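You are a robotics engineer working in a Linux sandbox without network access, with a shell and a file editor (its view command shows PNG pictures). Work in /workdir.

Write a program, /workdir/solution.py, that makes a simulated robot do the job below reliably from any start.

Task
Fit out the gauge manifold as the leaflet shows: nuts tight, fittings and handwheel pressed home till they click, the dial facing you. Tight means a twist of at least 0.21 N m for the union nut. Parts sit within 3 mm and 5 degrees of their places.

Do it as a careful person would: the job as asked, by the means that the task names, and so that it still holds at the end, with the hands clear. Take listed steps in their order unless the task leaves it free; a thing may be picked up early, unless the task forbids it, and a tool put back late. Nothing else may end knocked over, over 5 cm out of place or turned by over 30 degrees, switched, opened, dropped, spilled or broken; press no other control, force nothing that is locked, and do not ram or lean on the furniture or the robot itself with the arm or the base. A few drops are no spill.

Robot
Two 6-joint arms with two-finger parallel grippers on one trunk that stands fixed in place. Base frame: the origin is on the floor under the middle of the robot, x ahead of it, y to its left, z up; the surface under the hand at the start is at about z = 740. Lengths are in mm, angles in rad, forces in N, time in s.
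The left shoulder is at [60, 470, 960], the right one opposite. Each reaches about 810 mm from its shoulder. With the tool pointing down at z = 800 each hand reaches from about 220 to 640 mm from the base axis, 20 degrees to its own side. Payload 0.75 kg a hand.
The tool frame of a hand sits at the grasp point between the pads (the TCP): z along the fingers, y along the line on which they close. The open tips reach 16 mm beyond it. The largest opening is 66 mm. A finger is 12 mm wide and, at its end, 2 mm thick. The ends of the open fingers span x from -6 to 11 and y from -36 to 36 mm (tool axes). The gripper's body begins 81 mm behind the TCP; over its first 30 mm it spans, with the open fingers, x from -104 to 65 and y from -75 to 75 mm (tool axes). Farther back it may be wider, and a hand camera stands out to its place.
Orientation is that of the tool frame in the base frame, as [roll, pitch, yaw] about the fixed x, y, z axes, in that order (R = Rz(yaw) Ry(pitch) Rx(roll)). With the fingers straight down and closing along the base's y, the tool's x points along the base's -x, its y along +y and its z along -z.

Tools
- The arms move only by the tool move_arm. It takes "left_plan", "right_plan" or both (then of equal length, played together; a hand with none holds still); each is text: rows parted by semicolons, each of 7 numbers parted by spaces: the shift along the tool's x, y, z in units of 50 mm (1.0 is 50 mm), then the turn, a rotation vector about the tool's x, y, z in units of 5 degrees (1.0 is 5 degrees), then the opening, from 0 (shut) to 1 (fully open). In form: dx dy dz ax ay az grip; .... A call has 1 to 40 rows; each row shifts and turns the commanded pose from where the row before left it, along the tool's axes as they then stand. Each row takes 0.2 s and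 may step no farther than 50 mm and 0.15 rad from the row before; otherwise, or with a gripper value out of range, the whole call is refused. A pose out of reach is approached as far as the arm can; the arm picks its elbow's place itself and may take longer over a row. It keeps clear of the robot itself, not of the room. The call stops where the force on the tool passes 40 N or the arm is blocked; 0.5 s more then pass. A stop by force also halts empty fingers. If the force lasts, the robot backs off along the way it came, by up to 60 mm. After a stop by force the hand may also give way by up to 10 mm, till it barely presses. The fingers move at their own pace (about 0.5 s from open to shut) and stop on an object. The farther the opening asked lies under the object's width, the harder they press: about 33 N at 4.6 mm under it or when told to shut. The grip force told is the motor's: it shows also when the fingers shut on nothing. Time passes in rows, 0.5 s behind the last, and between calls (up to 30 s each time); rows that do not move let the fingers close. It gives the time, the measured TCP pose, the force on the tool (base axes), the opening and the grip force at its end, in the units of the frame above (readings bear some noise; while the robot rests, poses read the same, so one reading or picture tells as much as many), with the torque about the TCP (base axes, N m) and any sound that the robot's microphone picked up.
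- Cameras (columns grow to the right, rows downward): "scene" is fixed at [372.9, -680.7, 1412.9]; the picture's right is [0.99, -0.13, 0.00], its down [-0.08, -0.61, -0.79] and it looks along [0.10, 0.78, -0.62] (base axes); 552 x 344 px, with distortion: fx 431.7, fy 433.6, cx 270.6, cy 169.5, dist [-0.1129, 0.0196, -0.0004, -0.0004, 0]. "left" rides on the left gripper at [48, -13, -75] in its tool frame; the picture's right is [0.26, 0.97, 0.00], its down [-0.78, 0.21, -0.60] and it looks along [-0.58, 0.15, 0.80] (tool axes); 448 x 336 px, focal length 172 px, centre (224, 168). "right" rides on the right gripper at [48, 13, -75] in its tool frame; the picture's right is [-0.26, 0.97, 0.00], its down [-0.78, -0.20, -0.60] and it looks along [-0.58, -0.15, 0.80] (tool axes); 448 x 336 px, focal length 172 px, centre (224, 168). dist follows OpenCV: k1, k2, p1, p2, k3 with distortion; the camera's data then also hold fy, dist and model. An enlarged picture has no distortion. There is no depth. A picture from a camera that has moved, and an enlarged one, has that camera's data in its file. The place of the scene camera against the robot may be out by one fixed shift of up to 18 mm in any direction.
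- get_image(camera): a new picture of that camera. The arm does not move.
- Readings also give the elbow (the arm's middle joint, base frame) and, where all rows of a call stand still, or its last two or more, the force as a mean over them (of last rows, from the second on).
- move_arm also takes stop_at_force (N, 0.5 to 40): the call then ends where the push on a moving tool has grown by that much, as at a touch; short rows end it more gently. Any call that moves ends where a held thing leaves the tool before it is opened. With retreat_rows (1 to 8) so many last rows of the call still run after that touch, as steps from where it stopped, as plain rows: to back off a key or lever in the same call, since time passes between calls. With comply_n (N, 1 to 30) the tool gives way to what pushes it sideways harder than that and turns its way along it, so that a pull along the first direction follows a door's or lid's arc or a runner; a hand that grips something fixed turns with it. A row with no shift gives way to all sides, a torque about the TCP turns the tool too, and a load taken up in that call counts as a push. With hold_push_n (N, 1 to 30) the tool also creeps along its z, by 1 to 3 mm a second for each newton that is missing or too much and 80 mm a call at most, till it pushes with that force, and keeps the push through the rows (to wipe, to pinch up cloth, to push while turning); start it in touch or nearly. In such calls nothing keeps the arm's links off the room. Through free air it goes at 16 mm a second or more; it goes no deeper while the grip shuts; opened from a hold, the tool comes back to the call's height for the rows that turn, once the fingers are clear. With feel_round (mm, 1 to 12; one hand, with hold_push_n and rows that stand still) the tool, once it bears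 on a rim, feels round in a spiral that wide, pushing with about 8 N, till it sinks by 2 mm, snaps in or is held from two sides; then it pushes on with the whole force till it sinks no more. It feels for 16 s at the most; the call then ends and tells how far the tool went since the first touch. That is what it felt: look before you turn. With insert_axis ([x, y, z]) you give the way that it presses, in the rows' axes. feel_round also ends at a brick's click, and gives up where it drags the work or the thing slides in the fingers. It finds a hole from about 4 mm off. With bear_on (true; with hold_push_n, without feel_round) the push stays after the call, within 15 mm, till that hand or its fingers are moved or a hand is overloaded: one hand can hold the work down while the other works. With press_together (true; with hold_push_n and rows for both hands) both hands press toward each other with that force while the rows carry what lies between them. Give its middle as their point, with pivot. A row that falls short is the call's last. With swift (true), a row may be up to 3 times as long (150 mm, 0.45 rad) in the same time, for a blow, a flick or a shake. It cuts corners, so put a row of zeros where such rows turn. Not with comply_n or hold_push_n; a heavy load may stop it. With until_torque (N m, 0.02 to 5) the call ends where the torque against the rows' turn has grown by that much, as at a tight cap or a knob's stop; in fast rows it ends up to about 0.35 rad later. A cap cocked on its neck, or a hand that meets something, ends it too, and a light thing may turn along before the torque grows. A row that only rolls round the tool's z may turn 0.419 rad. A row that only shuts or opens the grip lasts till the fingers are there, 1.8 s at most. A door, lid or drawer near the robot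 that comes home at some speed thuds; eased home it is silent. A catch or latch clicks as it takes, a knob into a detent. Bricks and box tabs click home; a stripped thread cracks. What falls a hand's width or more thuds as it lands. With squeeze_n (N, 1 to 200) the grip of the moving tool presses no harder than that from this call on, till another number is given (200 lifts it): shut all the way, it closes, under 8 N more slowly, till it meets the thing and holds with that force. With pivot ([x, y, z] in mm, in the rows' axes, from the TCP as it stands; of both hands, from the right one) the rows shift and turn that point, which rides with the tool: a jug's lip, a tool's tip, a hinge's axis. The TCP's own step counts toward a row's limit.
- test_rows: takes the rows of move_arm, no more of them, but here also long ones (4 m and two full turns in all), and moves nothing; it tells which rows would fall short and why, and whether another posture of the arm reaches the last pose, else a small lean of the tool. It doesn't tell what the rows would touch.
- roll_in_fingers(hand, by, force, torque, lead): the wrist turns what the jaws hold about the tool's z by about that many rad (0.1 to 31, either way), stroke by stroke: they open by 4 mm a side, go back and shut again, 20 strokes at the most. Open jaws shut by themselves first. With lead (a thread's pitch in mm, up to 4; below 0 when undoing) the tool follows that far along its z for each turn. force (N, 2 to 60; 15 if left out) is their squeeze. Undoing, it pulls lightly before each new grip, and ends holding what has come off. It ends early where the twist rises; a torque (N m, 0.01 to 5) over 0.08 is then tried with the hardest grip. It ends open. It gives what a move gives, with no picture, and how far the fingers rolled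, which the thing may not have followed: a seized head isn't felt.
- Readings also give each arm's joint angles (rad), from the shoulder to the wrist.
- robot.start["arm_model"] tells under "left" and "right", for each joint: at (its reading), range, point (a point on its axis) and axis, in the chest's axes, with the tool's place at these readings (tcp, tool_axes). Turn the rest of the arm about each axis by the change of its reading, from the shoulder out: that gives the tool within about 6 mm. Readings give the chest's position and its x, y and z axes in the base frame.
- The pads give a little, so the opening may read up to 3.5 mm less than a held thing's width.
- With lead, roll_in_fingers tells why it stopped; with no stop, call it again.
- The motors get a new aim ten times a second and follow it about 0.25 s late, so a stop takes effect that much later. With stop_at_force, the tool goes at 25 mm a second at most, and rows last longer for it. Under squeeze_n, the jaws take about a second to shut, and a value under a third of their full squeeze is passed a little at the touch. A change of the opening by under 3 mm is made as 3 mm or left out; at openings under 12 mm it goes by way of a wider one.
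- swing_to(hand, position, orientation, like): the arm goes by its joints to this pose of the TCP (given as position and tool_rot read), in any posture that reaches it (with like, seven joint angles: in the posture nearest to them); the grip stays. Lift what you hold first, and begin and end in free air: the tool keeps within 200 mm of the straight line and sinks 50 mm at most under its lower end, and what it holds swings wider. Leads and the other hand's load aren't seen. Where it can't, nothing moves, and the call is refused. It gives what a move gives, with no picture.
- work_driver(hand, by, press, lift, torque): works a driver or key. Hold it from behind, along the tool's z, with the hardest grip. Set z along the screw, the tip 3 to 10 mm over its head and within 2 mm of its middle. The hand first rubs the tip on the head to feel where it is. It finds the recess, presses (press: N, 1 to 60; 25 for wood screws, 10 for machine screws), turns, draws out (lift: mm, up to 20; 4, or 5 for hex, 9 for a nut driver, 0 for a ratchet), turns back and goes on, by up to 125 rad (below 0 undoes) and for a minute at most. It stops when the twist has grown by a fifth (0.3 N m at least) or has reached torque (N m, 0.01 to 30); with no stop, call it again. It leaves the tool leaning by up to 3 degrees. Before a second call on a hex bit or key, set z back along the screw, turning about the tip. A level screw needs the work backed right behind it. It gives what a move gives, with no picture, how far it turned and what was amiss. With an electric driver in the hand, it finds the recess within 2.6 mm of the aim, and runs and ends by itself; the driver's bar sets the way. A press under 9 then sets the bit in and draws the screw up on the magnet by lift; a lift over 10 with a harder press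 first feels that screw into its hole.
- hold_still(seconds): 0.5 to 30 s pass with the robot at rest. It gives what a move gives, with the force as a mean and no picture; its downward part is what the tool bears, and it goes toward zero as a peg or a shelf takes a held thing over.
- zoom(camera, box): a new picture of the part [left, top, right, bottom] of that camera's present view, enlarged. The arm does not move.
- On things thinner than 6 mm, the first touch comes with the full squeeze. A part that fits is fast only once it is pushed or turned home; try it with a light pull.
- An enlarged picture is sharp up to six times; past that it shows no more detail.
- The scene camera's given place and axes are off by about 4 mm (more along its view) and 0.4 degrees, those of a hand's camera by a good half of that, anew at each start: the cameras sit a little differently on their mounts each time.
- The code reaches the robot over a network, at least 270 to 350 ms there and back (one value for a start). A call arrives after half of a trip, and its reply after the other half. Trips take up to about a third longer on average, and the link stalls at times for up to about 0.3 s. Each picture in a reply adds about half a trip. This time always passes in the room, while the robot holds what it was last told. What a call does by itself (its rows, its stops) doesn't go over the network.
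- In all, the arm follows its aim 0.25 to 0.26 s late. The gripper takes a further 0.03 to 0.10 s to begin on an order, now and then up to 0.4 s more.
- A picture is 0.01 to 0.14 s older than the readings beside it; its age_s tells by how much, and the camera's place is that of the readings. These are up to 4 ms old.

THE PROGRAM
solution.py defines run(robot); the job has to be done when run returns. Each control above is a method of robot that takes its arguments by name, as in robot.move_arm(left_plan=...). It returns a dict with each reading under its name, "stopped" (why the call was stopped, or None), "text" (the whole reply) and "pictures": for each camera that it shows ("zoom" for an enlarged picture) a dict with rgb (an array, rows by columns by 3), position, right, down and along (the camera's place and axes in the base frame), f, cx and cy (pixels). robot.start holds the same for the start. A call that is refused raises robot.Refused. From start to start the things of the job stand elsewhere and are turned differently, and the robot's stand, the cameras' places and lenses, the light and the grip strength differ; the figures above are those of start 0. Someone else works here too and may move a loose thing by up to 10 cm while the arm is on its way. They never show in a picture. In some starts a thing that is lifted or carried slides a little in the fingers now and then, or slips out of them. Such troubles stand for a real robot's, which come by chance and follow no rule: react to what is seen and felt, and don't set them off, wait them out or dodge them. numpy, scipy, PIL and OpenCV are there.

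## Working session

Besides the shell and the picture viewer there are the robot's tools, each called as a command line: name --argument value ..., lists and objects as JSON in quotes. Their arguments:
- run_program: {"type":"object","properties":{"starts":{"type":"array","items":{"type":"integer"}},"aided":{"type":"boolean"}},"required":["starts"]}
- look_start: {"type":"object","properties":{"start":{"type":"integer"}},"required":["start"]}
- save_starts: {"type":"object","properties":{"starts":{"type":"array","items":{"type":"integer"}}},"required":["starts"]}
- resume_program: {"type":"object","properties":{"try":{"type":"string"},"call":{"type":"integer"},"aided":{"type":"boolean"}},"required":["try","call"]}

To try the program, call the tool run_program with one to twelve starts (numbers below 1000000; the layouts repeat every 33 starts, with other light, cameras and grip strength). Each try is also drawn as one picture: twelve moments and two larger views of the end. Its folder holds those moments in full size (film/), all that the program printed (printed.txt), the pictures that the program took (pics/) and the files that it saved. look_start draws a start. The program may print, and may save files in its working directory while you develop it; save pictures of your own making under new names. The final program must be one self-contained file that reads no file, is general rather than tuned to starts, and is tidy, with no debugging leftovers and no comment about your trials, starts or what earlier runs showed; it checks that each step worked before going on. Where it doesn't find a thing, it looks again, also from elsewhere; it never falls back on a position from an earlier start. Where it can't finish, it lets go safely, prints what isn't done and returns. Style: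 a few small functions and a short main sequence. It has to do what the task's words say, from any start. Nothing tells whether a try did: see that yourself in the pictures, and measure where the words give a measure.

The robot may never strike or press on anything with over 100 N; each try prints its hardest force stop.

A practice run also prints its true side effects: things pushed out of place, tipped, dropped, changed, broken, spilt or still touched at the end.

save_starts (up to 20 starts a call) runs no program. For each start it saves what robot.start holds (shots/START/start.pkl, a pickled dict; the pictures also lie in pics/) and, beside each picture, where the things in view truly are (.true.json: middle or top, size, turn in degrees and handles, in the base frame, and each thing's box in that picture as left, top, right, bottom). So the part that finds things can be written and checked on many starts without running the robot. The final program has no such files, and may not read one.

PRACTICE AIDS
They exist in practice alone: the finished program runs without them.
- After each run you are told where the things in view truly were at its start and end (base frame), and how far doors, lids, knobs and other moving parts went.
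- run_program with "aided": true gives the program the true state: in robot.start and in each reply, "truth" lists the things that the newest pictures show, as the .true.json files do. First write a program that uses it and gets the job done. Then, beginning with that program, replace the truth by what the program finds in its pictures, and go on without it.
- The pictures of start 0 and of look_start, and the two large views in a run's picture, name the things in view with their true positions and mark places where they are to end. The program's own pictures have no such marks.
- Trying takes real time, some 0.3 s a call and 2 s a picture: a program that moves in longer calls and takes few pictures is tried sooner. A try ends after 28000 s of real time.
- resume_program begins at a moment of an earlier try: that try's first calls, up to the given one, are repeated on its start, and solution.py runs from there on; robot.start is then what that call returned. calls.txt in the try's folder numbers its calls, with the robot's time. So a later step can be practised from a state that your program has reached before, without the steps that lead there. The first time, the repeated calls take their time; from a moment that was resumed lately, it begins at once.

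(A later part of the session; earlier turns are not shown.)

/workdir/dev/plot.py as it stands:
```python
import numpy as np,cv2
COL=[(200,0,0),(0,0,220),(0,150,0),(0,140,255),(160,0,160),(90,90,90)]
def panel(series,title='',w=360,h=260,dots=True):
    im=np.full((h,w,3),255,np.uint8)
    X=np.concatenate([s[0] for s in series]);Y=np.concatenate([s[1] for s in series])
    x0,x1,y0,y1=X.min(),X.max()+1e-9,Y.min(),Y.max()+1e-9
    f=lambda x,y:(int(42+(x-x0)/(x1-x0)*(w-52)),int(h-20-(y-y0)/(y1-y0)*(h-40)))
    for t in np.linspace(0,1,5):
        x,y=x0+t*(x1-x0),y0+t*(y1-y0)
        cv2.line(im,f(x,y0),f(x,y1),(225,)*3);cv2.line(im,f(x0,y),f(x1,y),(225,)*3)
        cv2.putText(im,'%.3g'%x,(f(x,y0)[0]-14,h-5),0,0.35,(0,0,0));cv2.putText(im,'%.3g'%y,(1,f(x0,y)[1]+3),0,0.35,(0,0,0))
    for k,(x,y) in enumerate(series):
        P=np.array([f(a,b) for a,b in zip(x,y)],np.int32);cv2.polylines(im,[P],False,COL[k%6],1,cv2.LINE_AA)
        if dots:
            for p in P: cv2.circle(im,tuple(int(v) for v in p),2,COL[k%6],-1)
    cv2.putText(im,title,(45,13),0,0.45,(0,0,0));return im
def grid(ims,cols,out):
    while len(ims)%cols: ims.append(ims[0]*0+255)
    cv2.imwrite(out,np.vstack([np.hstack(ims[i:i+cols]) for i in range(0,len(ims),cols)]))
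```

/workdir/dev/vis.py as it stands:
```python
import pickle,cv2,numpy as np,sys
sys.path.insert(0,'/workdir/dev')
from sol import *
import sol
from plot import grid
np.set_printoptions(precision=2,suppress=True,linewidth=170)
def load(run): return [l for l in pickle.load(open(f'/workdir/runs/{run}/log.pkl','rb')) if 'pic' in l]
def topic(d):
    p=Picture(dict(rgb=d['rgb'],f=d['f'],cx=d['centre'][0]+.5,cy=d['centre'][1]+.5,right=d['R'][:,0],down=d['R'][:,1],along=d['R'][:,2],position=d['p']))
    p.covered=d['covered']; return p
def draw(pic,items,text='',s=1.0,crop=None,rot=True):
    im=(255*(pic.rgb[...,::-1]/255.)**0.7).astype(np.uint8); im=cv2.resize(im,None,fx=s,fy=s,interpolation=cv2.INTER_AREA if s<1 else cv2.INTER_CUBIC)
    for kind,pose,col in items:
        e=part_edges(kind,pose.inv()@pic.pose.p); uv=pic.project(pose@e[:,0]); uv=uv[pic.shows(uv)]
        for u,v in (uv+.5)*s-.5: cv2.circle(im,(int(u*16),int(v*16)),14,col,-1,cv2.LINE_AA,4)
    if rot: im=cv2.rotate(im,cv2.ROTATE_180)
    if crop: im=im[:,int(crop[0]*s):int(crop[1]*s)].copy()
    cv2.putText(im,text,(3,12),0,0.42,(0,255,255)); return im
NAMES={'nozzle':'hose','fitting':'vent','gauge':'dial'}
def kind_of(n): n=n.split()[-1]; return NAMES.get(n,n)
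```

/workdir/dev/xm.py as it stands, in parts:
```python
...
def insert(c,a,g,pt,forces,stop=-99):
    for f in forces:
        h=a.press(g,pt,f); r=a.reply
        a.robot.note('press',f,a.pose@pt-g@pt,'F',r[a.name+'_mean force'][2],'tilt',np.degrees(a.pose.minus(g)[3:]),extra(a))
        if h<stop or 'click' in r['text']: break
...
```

run_program --starts '[0,7,14,15]'

```text
start 0: the program ran to its end; ended at 506 s after 349 calls; force stops 0; side effects: manifold ferrule is still touched; manifold ferrule is still touched; picture: runs/029_start0/film.png
truly, at the start (base frame, mm): sealing ferrule middle [389.0, 46.0, 746.0], turned 141.0 degrees; sealing ferrule middle [405.0, 8.0, 746.0], turned 50.0 degrees; sealing ferrule middle [622.0, 145.0, 746.0], turned -171.0 degrees; sealing ferrule middle [528.0, 208.0, 746.0], turned -154.0 degrees; union nut middle [318.0, -62.0, 749.0], turned 62.0 degrees; dial gauge middle [570.0, -40.0, 792.0], turned -90.0 degrees; union nut middle [572.0, -219.0, 749.0], turned 45.0 degrees; vacuum sensor middle [570.0, 100.0, 792.0], turned -90.0 degrees; union nut middle [497.0, -20.0, 749.0], turned 105.0 degrees; vent fitting middle [570.0, -110.0, 779.0], turned -90.0 degrees; union nut middle [267.0, 81.0, 749.0], turned -156.0 degrees; hose nozzle middle [570.0, 30.0, 783.0], turned -90.0 degrees; valve handwheel middle [296.0, -142.0, 752.0], turned 15.0 degrees
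truly, at the end (base frame, mm): sealing ferrule middle [459.0, 120.0, 800.0], turned 151.0 degrees; sealing ferrule middle [252.0, 388.0, 957.0], turned 105.0 degrees; sealing ferrule middle [622.0, 145.0, 746.0], turned -171.0 degrees; sealing ferrule middle [250.0, 388.0, 970.0], turned 14.0 degrees; union nut middle [318.0, -62.0, 749.0], turned 62.0 degrees; dial gauge middle [570.0, -40.0, 792.0], turned -90.0 degrees; union nut middle [572.0, -219.0, 749.0], turned 45.0 degrees; vacuum sensor middle [570.0, 100.0, 792.0], turned -90.0 degrees; union nut middle [497.0, -20.0, 749.0], turned 105.0 degrees; vent fitting middle [570.0, -110.0, 779.0], turned -90.0 degrees; union nut middle [267.0, 81.0, 749.0], turned -156.0 degrees; hose nozzle middle [570.0, 30.0, 783.0], turned -90.0 degrees; valve handwheel middle [296.0, -142.0, 752.0], turned 15.0 degrees; wear plate middle [560.0, -635.0, 752.0], turned -90.0 degrees
Stopped: there is no place to put the ferrule down. Not done: ferrule (sensor port), ferrule (vent port), ferrule (hose port), nut (dial port), nut (sensor port), nut (vent port), nut (hose port), hose, vent, dial, sensor, handwheel

start 7: the program ran to its end; ended at 326 s after 218 calls; force stops 0; side effects: none; picture: runs/029_start7/film.png
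truly, at the start (base frame, mm): sealing ferrule middle [415.0, 280.0, 746.0], turned 79.0 degrees; sealing ferrule middle [525.0, 254.0, 746.0], turned 103.0 degrees; sealing ferrule middle [371.0, 125.0, 746.0], turned -33.0 degrees; sealing ferrule middle [293.0, 232.0, 746.0], turned 140.0 degrees; union nut middle [406.0, 66.0, 749.0], turned 64.0 degrees; dial gauge middle [570.0, 60.0, 792.0], turned -90.0 degrees; union nut middle [515.0, -121.0, 749.0], turned 36.0 degrees; vacuum sensor middle [570.0, 200.0, 792.0], turned -90.0 degrees; union nut middle [412.0, -143.0, 749.0], turned -173.0 degrees; vent fitting middle [570.0, -10.0, 779.0], turned -90.0 degrees; union nut middle [366.0, 202.0, 749.0], turned -115.0 degrees; hose nozzle middle [570.0, 130.0, 783.0], turned -90.0 degrees; valve handwheel middle [292.0, -171.0, 752.0], turned 96.0 degrees
truly, at the end (base frame, mm): sealing ferrule middle [460.0, 88.0, 799.0], turned 65.0 degrees; sealing ferrule middle [461.0, 220.0, 799.0], turned 98.0 degrees; sealing ferrule middle [459.0, 22.0, 798.0], turned -39.0 degrees; sealing ferrule middle [461.0, 153.0, 799.0], turned 145.0 degrees; dial gauge middle [570.0, 60.0, 792.0], turned -90.0 degrees; union nut middle [515.0, -121.0, 749.0], turned 36.0 degrees; vacuum sensor middle [570.0, 200.0, 792.0], turned -90.0 degrees; union nut middle [412.0, -143.0, 749.0], turned -173.0 degrees; vent fitting middle [570.0, -10.0, 779.0], turned -90.0 degrees; union nut middle [366.0, 202.0, 749.0], turned -115.0 degrees; hose nozzle middle [570.0, 130.0, 783.0], turned -90.0 degrees; valve handwheel middle [292.0, -171.0, 752.0], turned 96.0 degrees; wear plate middle [560.0, -535.0, 752.0], turned -90.0 degrees
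Stopped: no arm can get at the ferrule. Not done: ferrule (hose port), nut (dial port), nut (sensor port), nut (vent port), nut (hose port), hose, vent, dial, sensor, handwheel

start 14: the program ran to its end; ended at 99 s after 50 calls; force stops 0; side effects: none; picture: runs/029_start14/film.png
truly, at the start (base frame, mm): sealing ferrule middle [325.0, 112.0, 746.0], turned -177.0 degrees; sealing ferrule middle [490.0, 215.0, 746.0], turned -122.0 degrees; sealing ferrule middle [298.0, -135.0, 746.0], turned 121.0 degrees; sealing ferrule middle [350.0, 211.0, 746.0], turned -45.0 degrees; union nut middle [347.0, 57.0, 749.0], turned -75.0 degrees; dial gauge middle [570.0, -40.0, 792.0], turned -90.0 degrees; union nut middle [632.0, 127.0, 749.0], turned 40.0 degrees; vacuum sensor middle [570.0, 100.0, 792.0], turned -90.0 degrees; union nut middle [390.0, -20.0, 749.0], turned 64.0 degrees; vent fitting middle [570.0, -110.0, 779.0], turned -90.0 degrees; union nut middle [339.0, -215.0, 749.0], turned 9.0 degrees; hose nozzle middle [570.0, 30.0, 783.0], turned -90.0 degrees; valve handwheel middle [304.0, -20.0, 752.0], turned -18.0 degrees
truly, at the end (base frame, mm): sealing ferrule middle [325.0, 112.0, 746.0], turned -177.0 degrees; sealing ferrule middle [490.0, 215.0, 746.0], turned -122.0 degrees; sealing ferrule middle [298.0, -135.0, 746.0], turned 121.0 degrees; sealing ferrule middle [350.0, 211.0, 746.0], turned -45.0 degrees; union nut middle [347.0, 57.0, 749.0], turned -75.0 degrees; dial gauge middle [570.0, -40.0, 792.0], turned -90.0 degrees; union nut middle [632.0, 127.0, 749.0], turned 40.0 degrees; vacuum sensor middle [570.0, 100.0, 792.0], turned -90.0 degrees; union nut middle [390.0, -20.0, 749.0], turned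 64.0 degrees; vent fitting middle [570.0, -110.0, 779.0], turned -90.0 degrees; union nut middle [339.0, -215.0, 749.0], turned 9.0 degrees; hose nozzle middle [570.0, 30.0, 783.0], turned -90.0 degrees; valve handwheel middle [304.0, -20.0, 752.0], turned -18.0 degrees; wear plate middle [560.0, -635.0, 752.0], turned -90.0 degrees
Stopped: the left arm could not make out the manifold. Not done: ferrule (dial port), ferrule (sensor port), ferrule (vent port), ferrule (hose port), nut (dial port), nut (sensor port), nut (vent port), nut (hose port), hose, vent, dial, sensor, handwheel

start 15: the program ran to its end; ended at 964 s after 705 calls; force stops 1, the hardest at 53 N; side effects: none; picture: runs/029_start15/film.png
truly, at the start (base frame, mm): sealing ferrule middle [385.0, 84.0, 746.0], turned 150.0 degrees; sealing ferrule middle [399.0, 151.0, 746.0], turned 125.0 degrees; sealing ferrule middle [510.0, -106.0, 746.0], turned -79.0 degrees; sealing ferrule middle [515.0, -48.0, 746.0], turned -15.0 degrees; union nut middle [389.0, -38.0, 749.0], turned 78.0 degrees; dial gauge middle [570.0, -90.0, 792.0], turned -90.0 degrees; union nut middle [408.0, -111.0, 749.0], turned 7.0 degrees; vacuum sensor middle [570.0, 50.0, 792.0], turned -90.0 degrees; union nut middle [321.0, -181.0, 749.0], turned 43.0 degrees; vent fitting middle [570.0, -160.0, 779.0], turned -90.0 degrees; union nut middle [278.0, -261.0, 749.0], turned 84.0 degrees; hose nozzle middle [570.0, -20.0, 783.0], turned -90.0 degrees; valve handwheel middle [317.0, -110.0, 752.0], turned 138.0 degrees
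truly, at the end (base frame, mm): sealing ferrule middle [604.0, -208.0, 748.0], turned 20.0 degrees; sealing ferrule middle [460.0, 69.0, 798.0], turned 124.0 degrees; sealing ferrule middle [456.0, 43.0, 786.0], turned 9.0 degrees; sealing ferrule middle [460.0, 3.0, 797.0], turned 22.0 degrees; union nut middle [389.0, -38.0, 749.0], turned 78.0 degrees; dial gauge middle [570.0, -90.0, 792.0], turned -90.0 degrees; union nut middle [408.0, -111.0, 749.0], turned 7.0 degrees; vacuum sensor middle [570.0, 50.0, 792.0], turned -90.0 degrees; union nut middle [321.0, -181.0, 749.0], turned 43.0 degrees; vent fitting middle [570.0, -160.0, 779.0], turned -90.0 degrees; union nut middle [278.0, -261.0, 749.0], turned 84.0 degrees; hose nozzle middle [570.0, -20.0, 783.0], turned -90.0 degrees; valve handwheel middle [317.0, -110.0, 752.0], turned 138.0 degrees
Stopped: fitting the ferrule did not succeed. Not done: ferrule (sensor port), ferrule (vent port), ferrule (hose port), nut (dial port), nut (sensor port), nut (vent port), nut (hose port), hose, vent, dial, sensor, handwheel
```

```bash
cd /workdir/runs; cut -c1-210 029_start0/log.txt | head -64
```

```text
#17 calibrated left [-1.4,0.5,-0.2,4.4,-0.0,2.5]
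#28 calibrated right [-0.3,-0.2,-0.1,1.1,1.6,0.1]
#31 spot [-190.9,85.9] nut n53 s0.98 [-192.8,81.0,-0.3] tilt 0 missing ['ferrule', 'nut', 'handwheel']
#32 spot [42.7,-21.4] nut n62 s0.93 [37.7,-19.3,0.3] tilt 0 missing ['ferrule', 'nut', 'handwheel']
#33 spot [117.3,-230.4] nut n85 s0.99 [113.1,-218.5,1.0] tilt 0 missing ['ferrule', 'nut', 'handwheel']
#34 spot [-140.1,-60.7] nut n54 s0.77 [-141.8,-61.4,-0.4] tilt 0 missing ['ferrule', 'handwheel']
#35 spot [-74.2,47.5] ferrule n58 s0.91 [-71.0,46.6,0.3] tilt 0 missing ['ferrule', 'handwheel']
#36 spot [-58.2,4.9] ferrule n54 s0.84 [-54.5,8.6,0.2] tilt 0 missing ['ferrule', 'handwheel']
#37 spot [217.9,115.1] handwheel n66 s0.40 [225.8,95.8,-0.1] tilt 0 missing ['ferrule', 'handwheel']
#41 spot [-168.1,239.1] handwheel n12 s0.15 [-143.0,239.5,-0.0] tilt 0 missing ['ferrule', 'handwheel']
#42 spot [-145.9,-141.7] nut n9 s0.60 [-160.4,-144.0,0.0] tilt 0 missing ['ferrule', 'handwheel']
#46 spot [-151.7,-135.8] handwheel n99 s0.80 [-162.1,-143.4,-0.6] tilt 0 missing ['ferrule']
#47 spot [-182.0,-127.2] handwheel n62 s0.74 [-161.9,-143.2,-0.4] tilt 0 missing ['ferrule']
#51 spot [64.9,212.8] ferrule n76 s0.95 [68.7,208.1,0.0] tilt 0 missing ['ferrule']
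#52 spot [219.5,117.2] handwheel n54 s0.35 [225.8,93.8,-0.1] tilt 0 missing ['ferrule']
#53 spot [-70.3,238.6] handwheel n36 s0.32 [-60.3,245.2,-0.1] tilt 0 missing ['ferrule']
#60 spot [216.6,113.5] ferrule n36 s0.51 [227.4,106.9,0.6] tilt 0 missing ['ferrule']
#61 spot [-113.2,242.7] handwheel n49 s0.30 [-129.7,241.8,-0.0] tilt 0 missing ['ferrule']
#62 spot [-211.2,241.0] handwheel n41 s0.31 [-194.9,242.0,-0.1] tilt 0 missing ['ferrule']
#66 spot [23.5,-159.2] nut n23 s0.56 [11.1,-153.3,-0.1] tilt 0 missing ['ferrule']
#67 spot [31.7,-133.8] handwheel n41 s0.61 [25.6,-116.3,-0.0] tilt 0 missing ['ferrule']
#71 spot [-13.5,243.9] ferrule n16 s0.31 [-24.0,246.6,-0.2] tilt 0 missing ['ferrule']
#76 spot [161.7,144.2] ferrule n72 s0.90 [161.4,146.0,-0.0] tilt 0 missing []
#76 searched [('v', '[110.0,-110.0]'), ('d', '[110.0,-40.0]'), ('h', '[110.0,30.0]'), ('s', '[110.0,100.0]'), ('n', '[-192.8,81.0]'), ('n', '[37.7,-19.3]'), ('n', '[113.1,-218.5]'), ('n', '[-141.8,-61.4]'), ('f
#76 STEP 0 ferrule dial real 75s
#76 CARRY ferrule [-71.0,46.6,0.3] tilt 0 left cost 7 tool 0/0 to [0.0,120.0,51.7]
#79 look ferrule n69 s0.87 True at [-71.6,46.1,-0.2] moved [-0.6,-0.4,-0.5] tilt 0.6 
#84 hand ferrule n49 s0.91 moved(tool) [-0.6,0.3,1.9] [-0.8,-1.9,-0.0] w 14.7
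#87 hand ferrule n47 s0.64 moved(tool) [9.2,-0.0,-0.5] [-0.5,-12.8,-0.1] w 14.7
#95 push True 5.3@0/0.2 1.5@0/1.0 -0.1@0/0.2
#99 look ferrule n60 s0.97 True at [-1.2,120.4,52.9] moved [-1.2,0.4,1.2] tilt 1.4 
#99 carried True
#99 STEP 1 ferrule sensor real 95s
#99 CARRY ferrule [-54.5,8.6,0.2] tilt 0 left cost 13 tool 6/6 to [0.0,54.0,51.7]
#102 look ferrule n71 s0.89 True at [-55.1,7.9,0.0] moved [-0.6,-0.6,-0.1] tilt 0.5 
#107 hand ferrule n48 s0.84 moved(tool) [-1.1,0.4,2.5] [-1.0,-2.5,0.1] w 14.7
#110 hand ferrule n45 s0.79 moved(tool) [-0.1,0.1,-0.0] [-0.2,-0.8,0.0] w 14.7
#121 push True 3.9@0/0.9 3.6@0/0.6 3.1@1/0.6 2.9@1/0.5 0.3@2/0.8
#125 look ferrule n56 s0.92 True at [-1.1,54.7,50.8] moved [-1.1,0.7,-0.9] tilt 10.1 
#125 carried False
#125 CARRY ferrule [68.7,208.1,0.0] tilt 0 left cost 13 tool 6/6 to [0.0,54.0,51.7]
#128 look ferrule n70 s0.89 True at [67.4,207.9,-0.8] moved [-1.3,-0.2,-0.8] tilt 0.3 
#135 hand ferrule n41 s0.75 moved(tool) [-1.5,-0.0,1.0] [-0.2,-1.1,0.0] w 15.0
#138 hand ferrule n41 s0.55 moved(tool) [-0.0,-1.5,15.8] [0.4,-20.4,-0.4] w 15.0
#149 settle 10 [-1.8,1.5,-3.5]
#153 push False 9.7@0/2.2 9.5@1/2.0 9.4@2/1.1 9.4@3/1.1
#157 hand ferrule n43 s0.78 moved(tool) [-0.4,0.3,0.5] [-0.4,0.0,0.0] w 15.0
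#167 settle 10 [-1.1,1.2,-2.4]
#172 push False 8.7@0/1.6 8.6@1/1.3 8.6@2/0.8 7.7@3/0.7 7.4@3/0.3
#176 hand ferrule n48 s0.91 moved(tool) [1.1,-0.1,-3.4] [-0.6,1.1,0.1] w 15.0
#186 settle 10 [-0.7,1.7,-2.3]
#190 push False 8.5@0/1.0 8.5@1/0.3 8.3@2/0.2 8.0@3/0.5
#194 hand ferrule n43 s0.83 moved(tool) [-3.1,0.4,1.0] [0.2,1.3,-0.0] w 14.7
#204 settle 10 [0.9,-2.4,2.1]
#218 push True 3.9@0/2.6 3.9@0/2.6 3.9@1/2.5 3.7@2/2.4 2.8@3/2.4 2.5@3/2.2 2.4@4/2.2 2.4@5/2.2 2.2@6/2.3 2.0@8/2.4 1.4@10/2.2 0.9@10/2.3 0.5@10/2.2 0.2@12/2.3
#222 look ferrule n16 s0.94 False at [-0.4,54.4,48.4] moved [-0.4,0.4,-3.3] tilt 1.4 
#222 carried False
#225 look ferrule n19 s0.90 False at [-0.7,54.4,49.9] moved [-0.7,0.4,-1.8] tilt 0.4 
#226 spot [-59.8,88.3] ferrule n72 s1.00 [-55.2,86.5,-0.1] tilt 0 missing []
#226 searched [('v', '[110.0,-110.0]'), ('d', '[110.0,-40.0]'), ('h', '[110.0,30.0]'), ('s', '[110.0,100.0]'), ('n', '[-192.8,81.0]'), ('n', '[37.7,-19.3]'), ('n', '[113.1,-218.5]'), ('n', '[-141.8,-61.4]'), ('
#226 CARRY ferrule [-55.2,86.5,-0.1] tilt 0 left cost 14 tool 6/6 to [0.0,54.0,51.7]
#229 look ferrule n75 s0.95 True at [-55.1,86.4,-0.4] moved [0.2,-0.0,-0.3] tilt 0.4 
#236 hand ferrule n47 s0.92 moved(tool) [-0.7,0.4,2.1] [-1.0,-2.0,0.1] w 15.0
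#239 hand ferrule n38 s0.73 moved(tool) [-0.1,0.1,0.1] [-0.6,0.1,0.0] w 15.0
```

```bash
cd /workdir/runs; grep -E 'sight|!!' 029_start14/spy.txt | tr '\n' ' ' | cut -c1-500; echo; grep -E 'look|push|!!|CARRY|STEP' 029_start7/log.txt | cut -c1-200 | tail -22; ls 029_start14/pics | head -30 | tr '\n' ' '
```

```text
>> sight None >> sight None >> sight None >> sight None >> sight None >> sight None >> sight None >> sight None >> sight None >> sight None >> sight None >> sight None >> sight None >> sight None >> sight None >> !! Failed the left arm could not make out the manifold 

#72 CARRY ferrule [65.2,155.4,-0.2] tilt 0 left cost 7 tool 0/0 to [0.0,120.0,51.7]
#75 look ferrule n69 s0.88 True at [63.8,154.3,-1.0] moved [-1.3,-1.1,-0.9] tilt 0.3 
#95 push True 4.5@0/1.8 4.2@0/1.6 3.4@1/1.7 3.1@1/1.4 1.2@2/0.8 0.4@2/0.9 0.4@2/0.9 0.3@3/0.9 -0.3@4/1.0
#99 look ferrule n58 s0.94 True at [-0.2,120.0,52.3] moved [-0.2,0.0,0.6] tilt 2.3 
#99 STEP 1 ferrule sensor real 89s
#99 CARRY ferrule [-167.0,131.4,0.5] tilt 0 left cost 7 tool 0/0 to [0.0,54.0,51.7]
#102 look ferrule n69 s0.88 True at [-168.2,131.0,-0.2] moved [-1.2,-0.4,-0.7] tilt 0.3 
#125 push False 4.3@0/0.1 4.2@0/0.2 4.6@1/0.2 4.5@2/0.6 4.6@3/0.4
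#141 push True 5.7@0/0.9 3.8@0/0.6 3.4@0/1.3 2.4@1/1.1 1.2@1/0.9 0.8@1/0.9 0.7@1/1.2 0.2@2/1.2
#145 look ferrule n58 s0.94 True at [0.3,53.6,52.2] moved [0.3,-0.4,0.5] tilt 1.7 
#145 STEP 2 ferrule vent real 126s
#145 CARRY ferrule [-45.8,180.3,-0.1] tilt 0 left cost 8 tool 2/2 to [0.0,-12.0,51.7]
#148 look ferrule n70 s0.89 True at [-45.8,179.6,-0.7] moved [0.0,-0.7,-0.6] tilt 0.6 
#175 push True 2.4@0/0.6 1.7@0/0.7 1.3@0/0.5 1.2@1/0.3 0.7@2/0.6 0.7@2/0.4 0.4@3/0.2 0.5@4/0.5 -0.4@5/0.4
#179 look ferrule n57 s0.92 True at [-0.1,-11.2,52.3] moved [-0.1,0.8,0.6] tilt 1.9 
#179 STEP 3 ferrule hose real 157s
#179 CARRY ferrule [-88.9,24.6,0.2] tilt 0 left cost 20 tool 14/14 to [0.0,-78.0,51.7]
#182 look ferrule n75 s0.95 True at [-89.0,25.1,0.1] moved [-0.1,0.5,-0.1] tilt 0.4 
#209 push True 5.0@0/1.5 4.7@0/0.5 2.3@1/0.6 2.3@1/0.6 2.3@2/0.5 2.3@3/0.5 2.3@4/0.8 2.5@5/0.6 2.5@6/0.6 2.5@8/0.7 2.1@10/1.0 2.1@12/1.2 2.0@15/1.3 1.7@19/1.7 -0.2@24/6.1
#213 look ferrule n30 s0.49 False at [-1.0,-78.5,50.9] moved [-1.0,-0.5,-0.8] tilt 3.1 
#216 look ferrule n32 s0.53 False at [-1.3,-78.2,50.0] moved [-1.3,-0.2,-1.7] tilt 1.0 
#217 !! Failed no arm can get at the ferrule
000_left.json 000_left.png 000_right.json 000_right.png 000_scene.json 000_scene.png 001_zoom.json 001_zoom.png 005_zoom.json 005_zoom.png 009_scene.json 009_scene.png 011_left.json 011_left.png 013_left.json 013_left.png 016_left.json 016_left.png 018_left.json 018_left.png 021_left.json 021_left.png 023_right.json 023_right.png 026_left.json 026_left.png 028_left.json 028_left.png 031_left.json 031_left.png 
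```

```bash
cd /workdir/dev; cat > lk.py <<'E'
import sys,glob,cv2
sys.path.insert(0,'/workdir/dev'); from plot import grid
# lk.py cols scale run:n,n,n-m ...
ims=[]; s=float(sys.argv[2])
for a in sys.argv[3:]:
    run,ns=a.split(':'); F=sorted(glob.glob(f'/workdir/runs/{run}/looks/*.jpg'))
    for n in ns.split(','):
        if n[0].isdigit(): lo,hi=(list(map(int,n.split('-')))*2)[:2]; sel=[f for f in F if lo<=int(f.split('/')[-1][:4])<=hi]
        else: sel=[f for f in F if n in f.split('/')[-1]]
        ims+=[cv2.resize(cv2.imread(f),(int(448*s),int(336*s)),interpolation=cv2.INTER_AREA) for f in sel]
grid(ims,int(sys.argv[1]),'/tmp/a.png')
E
python3 lk.py 4 0.75 029_start0:84,87,99,107,125,135,138,157,176,222 029_start7:213,216
```

```text
(no output)
```

View /tmp/a.png

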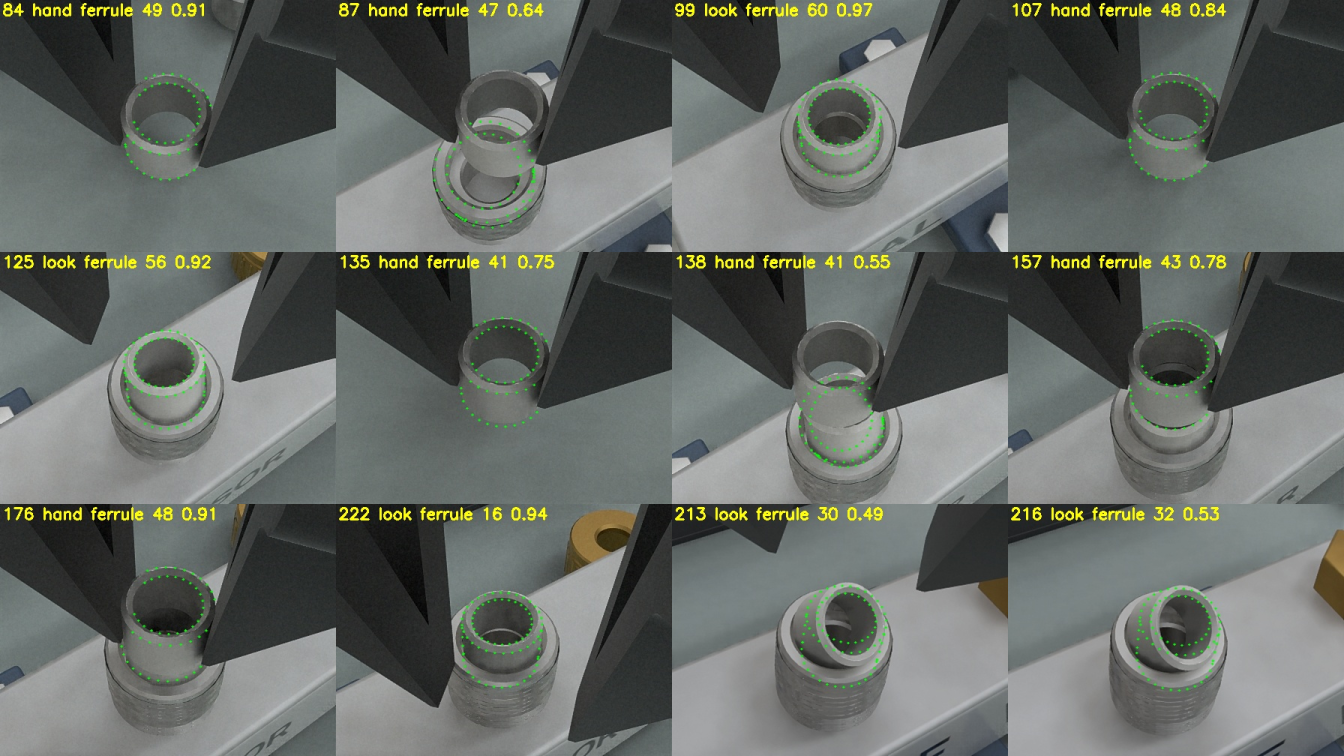

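```bash
cd /workdir/runs; ls 029_start0/pics | grep -E '^0(79|84|99)' | tr '\n' ' '; grep -h ' hand ' 029_start7/log.txt 029_start15/log.txt | cut -c1-90 | head -16; python3 - <<'E'
import cv2,numpy as np
ims=[]
for f in ('029_start0/pics/079_zoom.png','029_start0/pics/084_zoom.png','029_start0/pics/099_zoom.png'):
    im=cv2.rotate(cv2.imread(f),cv2.ROTATE_180)[80:260,130:320]; im=(255*(im/255.)**0.7).astype(np.uint8)
    ims.append(cv2.resize(im,None,fx=2.4,fy=2.4,interpolation=cv2.INTER_CUBIC))
cv2.imwrite('/tmp/a.png',np.hstack(ims))
E
```

```text
084_zoom.json 084_zoom.png 099_zoom.json 099_zoom.png #80 hand ferrule n45 s0.83 moved(tool) [-0.5,0.1,0.8] [-0.5,-1.1,-0.0] w 15.1
#83 hand ferrule n52 s0.95 moved(tool) [-0.3,0.1,0.1] [-0.7,-1.5,-0.0] w 15.1
#108 hand ferrule n45 s0.76 moved(tool) [0.2,-0.1,0.4] [0.0,-0.6,-0.0] w 15.1
#111 hand ferrule n43 s0.75 moved(tool) [2.0,0.0,-2.0] [-0.9,4.6,0.1] w 15.1
#129 hand ferrule n54 s0.93 moved(tool) [-2.6,0.2,2.6] [0.3,-6.0,0.1] w 15.1
#153 hand ferrule n50 s0.91 moved(tool) [-0.7,0.2,1.6] [-0.8,-2.4,-0.0] w 14.9
#156 hand ferrule n44 s0.66 moved(tool) [5.4,-0.8,-0.0] [0.3,-13.9,-0.1] w 14.9
#189 hand ferrule n44 s0.72 moved(tool) [-1.5,0.5,3.8] [-0.1,6.8,-0.1] w 14.9
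#192 hand ferrule n47 s0.77 moved(tool) [0.2,-0.0,-0.2] [-0.1,1.4,0.1] w 14.9
#66 hand ferrule n44 s0.80 moved(tool) [-2.6,0.3,1.8] [-0.9,-2.7,0.0] w 14.7
#69 hand ferrule n47 s0.82 moved(tool) [0.7,0.0,-0.9] [-0.4,0.9,0.0] w 14.7
#91 hand ferrule n45 s0.75 moved(tool) [-2.1,0.5,4.2] [0.0,5.4,-0.1] w 14.7
#94 hand ferrule n46 s0.77 moved(tool) [0.1,0.1,0.1] [-0.4,1.0,0.2] w 14.7
#127 hand ferrule n42 s0.74 moved(tool) [-1.1,-0.2,3.0] [0.1,-2.4,-0.0] w 14.7
#130 hand ferrule n51 s0.88 moved(tool) [0.6,0.1,-0.7] [0.0,0.9,-0.0] w 14.7
#149 hand ferrule n43 s0.77 moved(tool) [0.5,0.1,-1.3] [-0.0,-0.3,-0.0] w 14.7[ WARN:0@0.007] global loadsave.cpp:275 findDecoder imread_('029_start0/pics/079_zoom.png'): can't open/read file: check file path/integrity
Traceback (most recent call last):
  File "<stdin>", line 4, in <module>
TypeError: 'NoneType' object is not subscriptable
```

View /tmp/a.png

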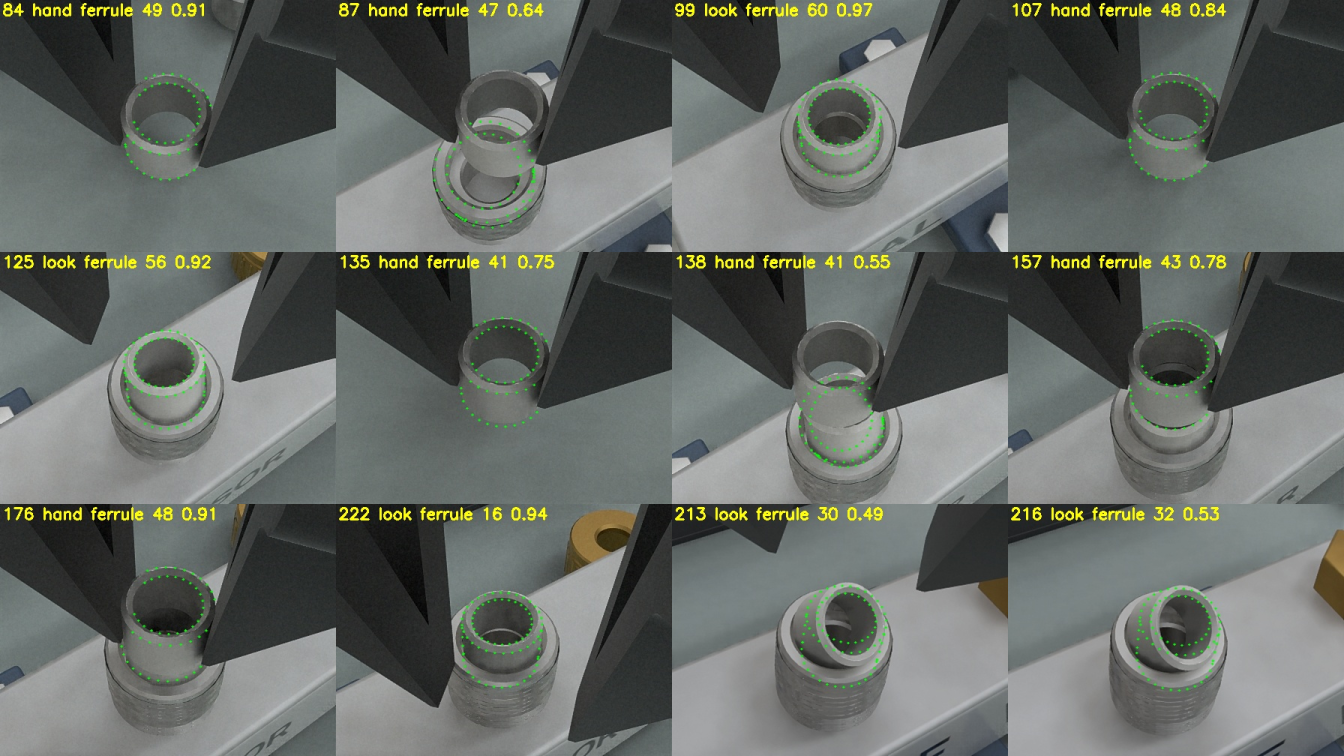

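```bash
cd /workdir/runs; ls 029_start0/pics | grep zoom.png | tr '\n' ' ' | sed 's/_zoom.png//g'; python3 - <<'E'
import cv2,numpy as np
ims=[]
for f in ('029_start0/pics/084_zoom.png','029_start0/pics/099_zoom.png'):
    im=cv2.rotate(cv2.imread(f),cv2.ROTATE_180)[80:260,130:320]; im=(255*(im/255.)**0.7).astype(np.uint8)
    ims.append(cv2.resize(im,None,fx=3,fy=3,interpolation=cv2.INTER_CUBIC))
cv2.imwrite('/tmp/a.png',np.hstack(ims))
E
```

```text
001 005 041 042 043 044 045 046 048 053 054 059 060 065 066 067 076 077 078 083 084 089 096 099 105 109 122 126 132 135 152 155 163 166 187 208 227 258 261 262 265 273 276 296 315 334 353 373 
```

View /tmp/a.png

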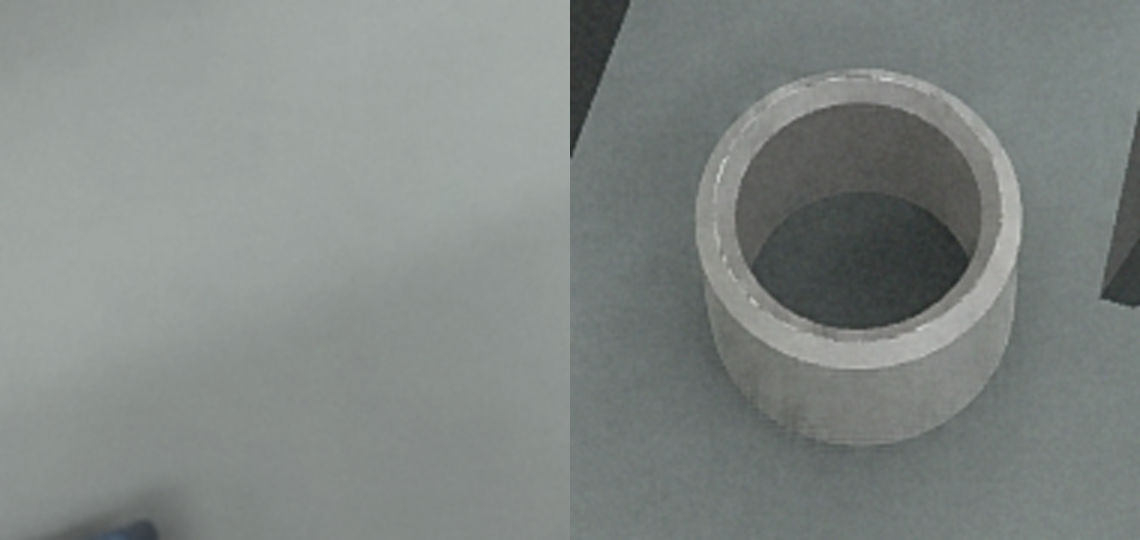

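```bash
cd /workdir/dev; cat bundle2.py | head -50; python3 - <<'E'
from vis import *
ims=[]
for run in('028_start8','028_start12'):
    for l in load(run):
        if l['tag'] in('over','held') and l['kind'] in('nut','handwheel'): ims.append((l['kind'],l['tag'],draw(topic(l['pic']),[],l['tag'],1.3,(60,390))))
sel=[x[2] for x in ims if x[0]=='nut'][:3]+[x[2] for x in ims if x[0]=='handwheel'][:3]
grid(sel,3,'/tmp/a.png')
E
```

```text
from bundle import *
import bundle
O=upright([0,0,0])
DEF.update({
'ferrule':(dict(r=7.95,z0=.3,z1=11.7,ri=6.1,zt=12),lambda p:[(O,[(p.z0,p.r),(p.z1,p.r)],[(p.zt,p.ri)])]),
'nut':(dict(r0=15.7,z0=.4,r=15.9,z1=18,zt=18.5,ri=7.4),lambda p:[(O,[(p.z0,p.r0),(p.z1,p.r)],[(p.zt,p.ri)])]),
'handwheel':(dict(rh=8,z1=13.5,r=15.9,z2=23.7,c=13,rl=4.8,l1=14.3,l2=23.1),lambda p:[(O,[(0,p.rh),(p.z1,p.rh),(p.z1,p.r),(p.z2,p.r)],[])]+[(upright(rot_z(k*np.pi/3)[:,0]*p.c),[(p.l1,p.rl),(p.l2,p.rl)],[]) for k in range(6)]),
})
F=pickle.load(open('/tmp/fits2.pkl','rb'))
for kind in sys.argv[1:]:
    data=[(f[4],f[5],f[6],topic(f[7])) for f in F if f[3]==kind]
    if kind=='handwheel':
        d0,fn=DEF[kind]; bs=fn(P(d0,d0.values())); sol.bodies=lambda k:bs
        new=[]
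        for prior,sp,_,pic in data:
            sp=sp+spread_of(0,[0,0,20]); f=locate_part(pic,kind,prior,sp,fixture_solids()); new.append((prior,sp,f.pose,pic))
        for l in load('018_start6')[15:18]:
            pic=topic(l['pic']); c=pic.on_level(np.array(np.nonzero((pic.colour[...,1]<-.25))[::-1]).mean(1),21 if l['tag']!='lift' else 36); prior=upright([c[0],c[1],c[2]-21]); sp=spread_of([2,2,.7 if l['tag']!='lift' else 5],[.5,.5,20])
            new.append((prior,sp,locate_part(pic,kind,prior,sp).pose,pic))
        data=new
    x,poses=solve(kind,data,sig=1.0,iters=(5,4,4,3,3,2.5,2.5,2.5))
    if kind=='handwheel':
        bs=fn(P(d0,x)); grid([draw(d[3],[(kind,p,(0,255,255))],'',0.8,(70,380)) for d,p in zip(data,poses)],5,'/tmp/a.png')
```

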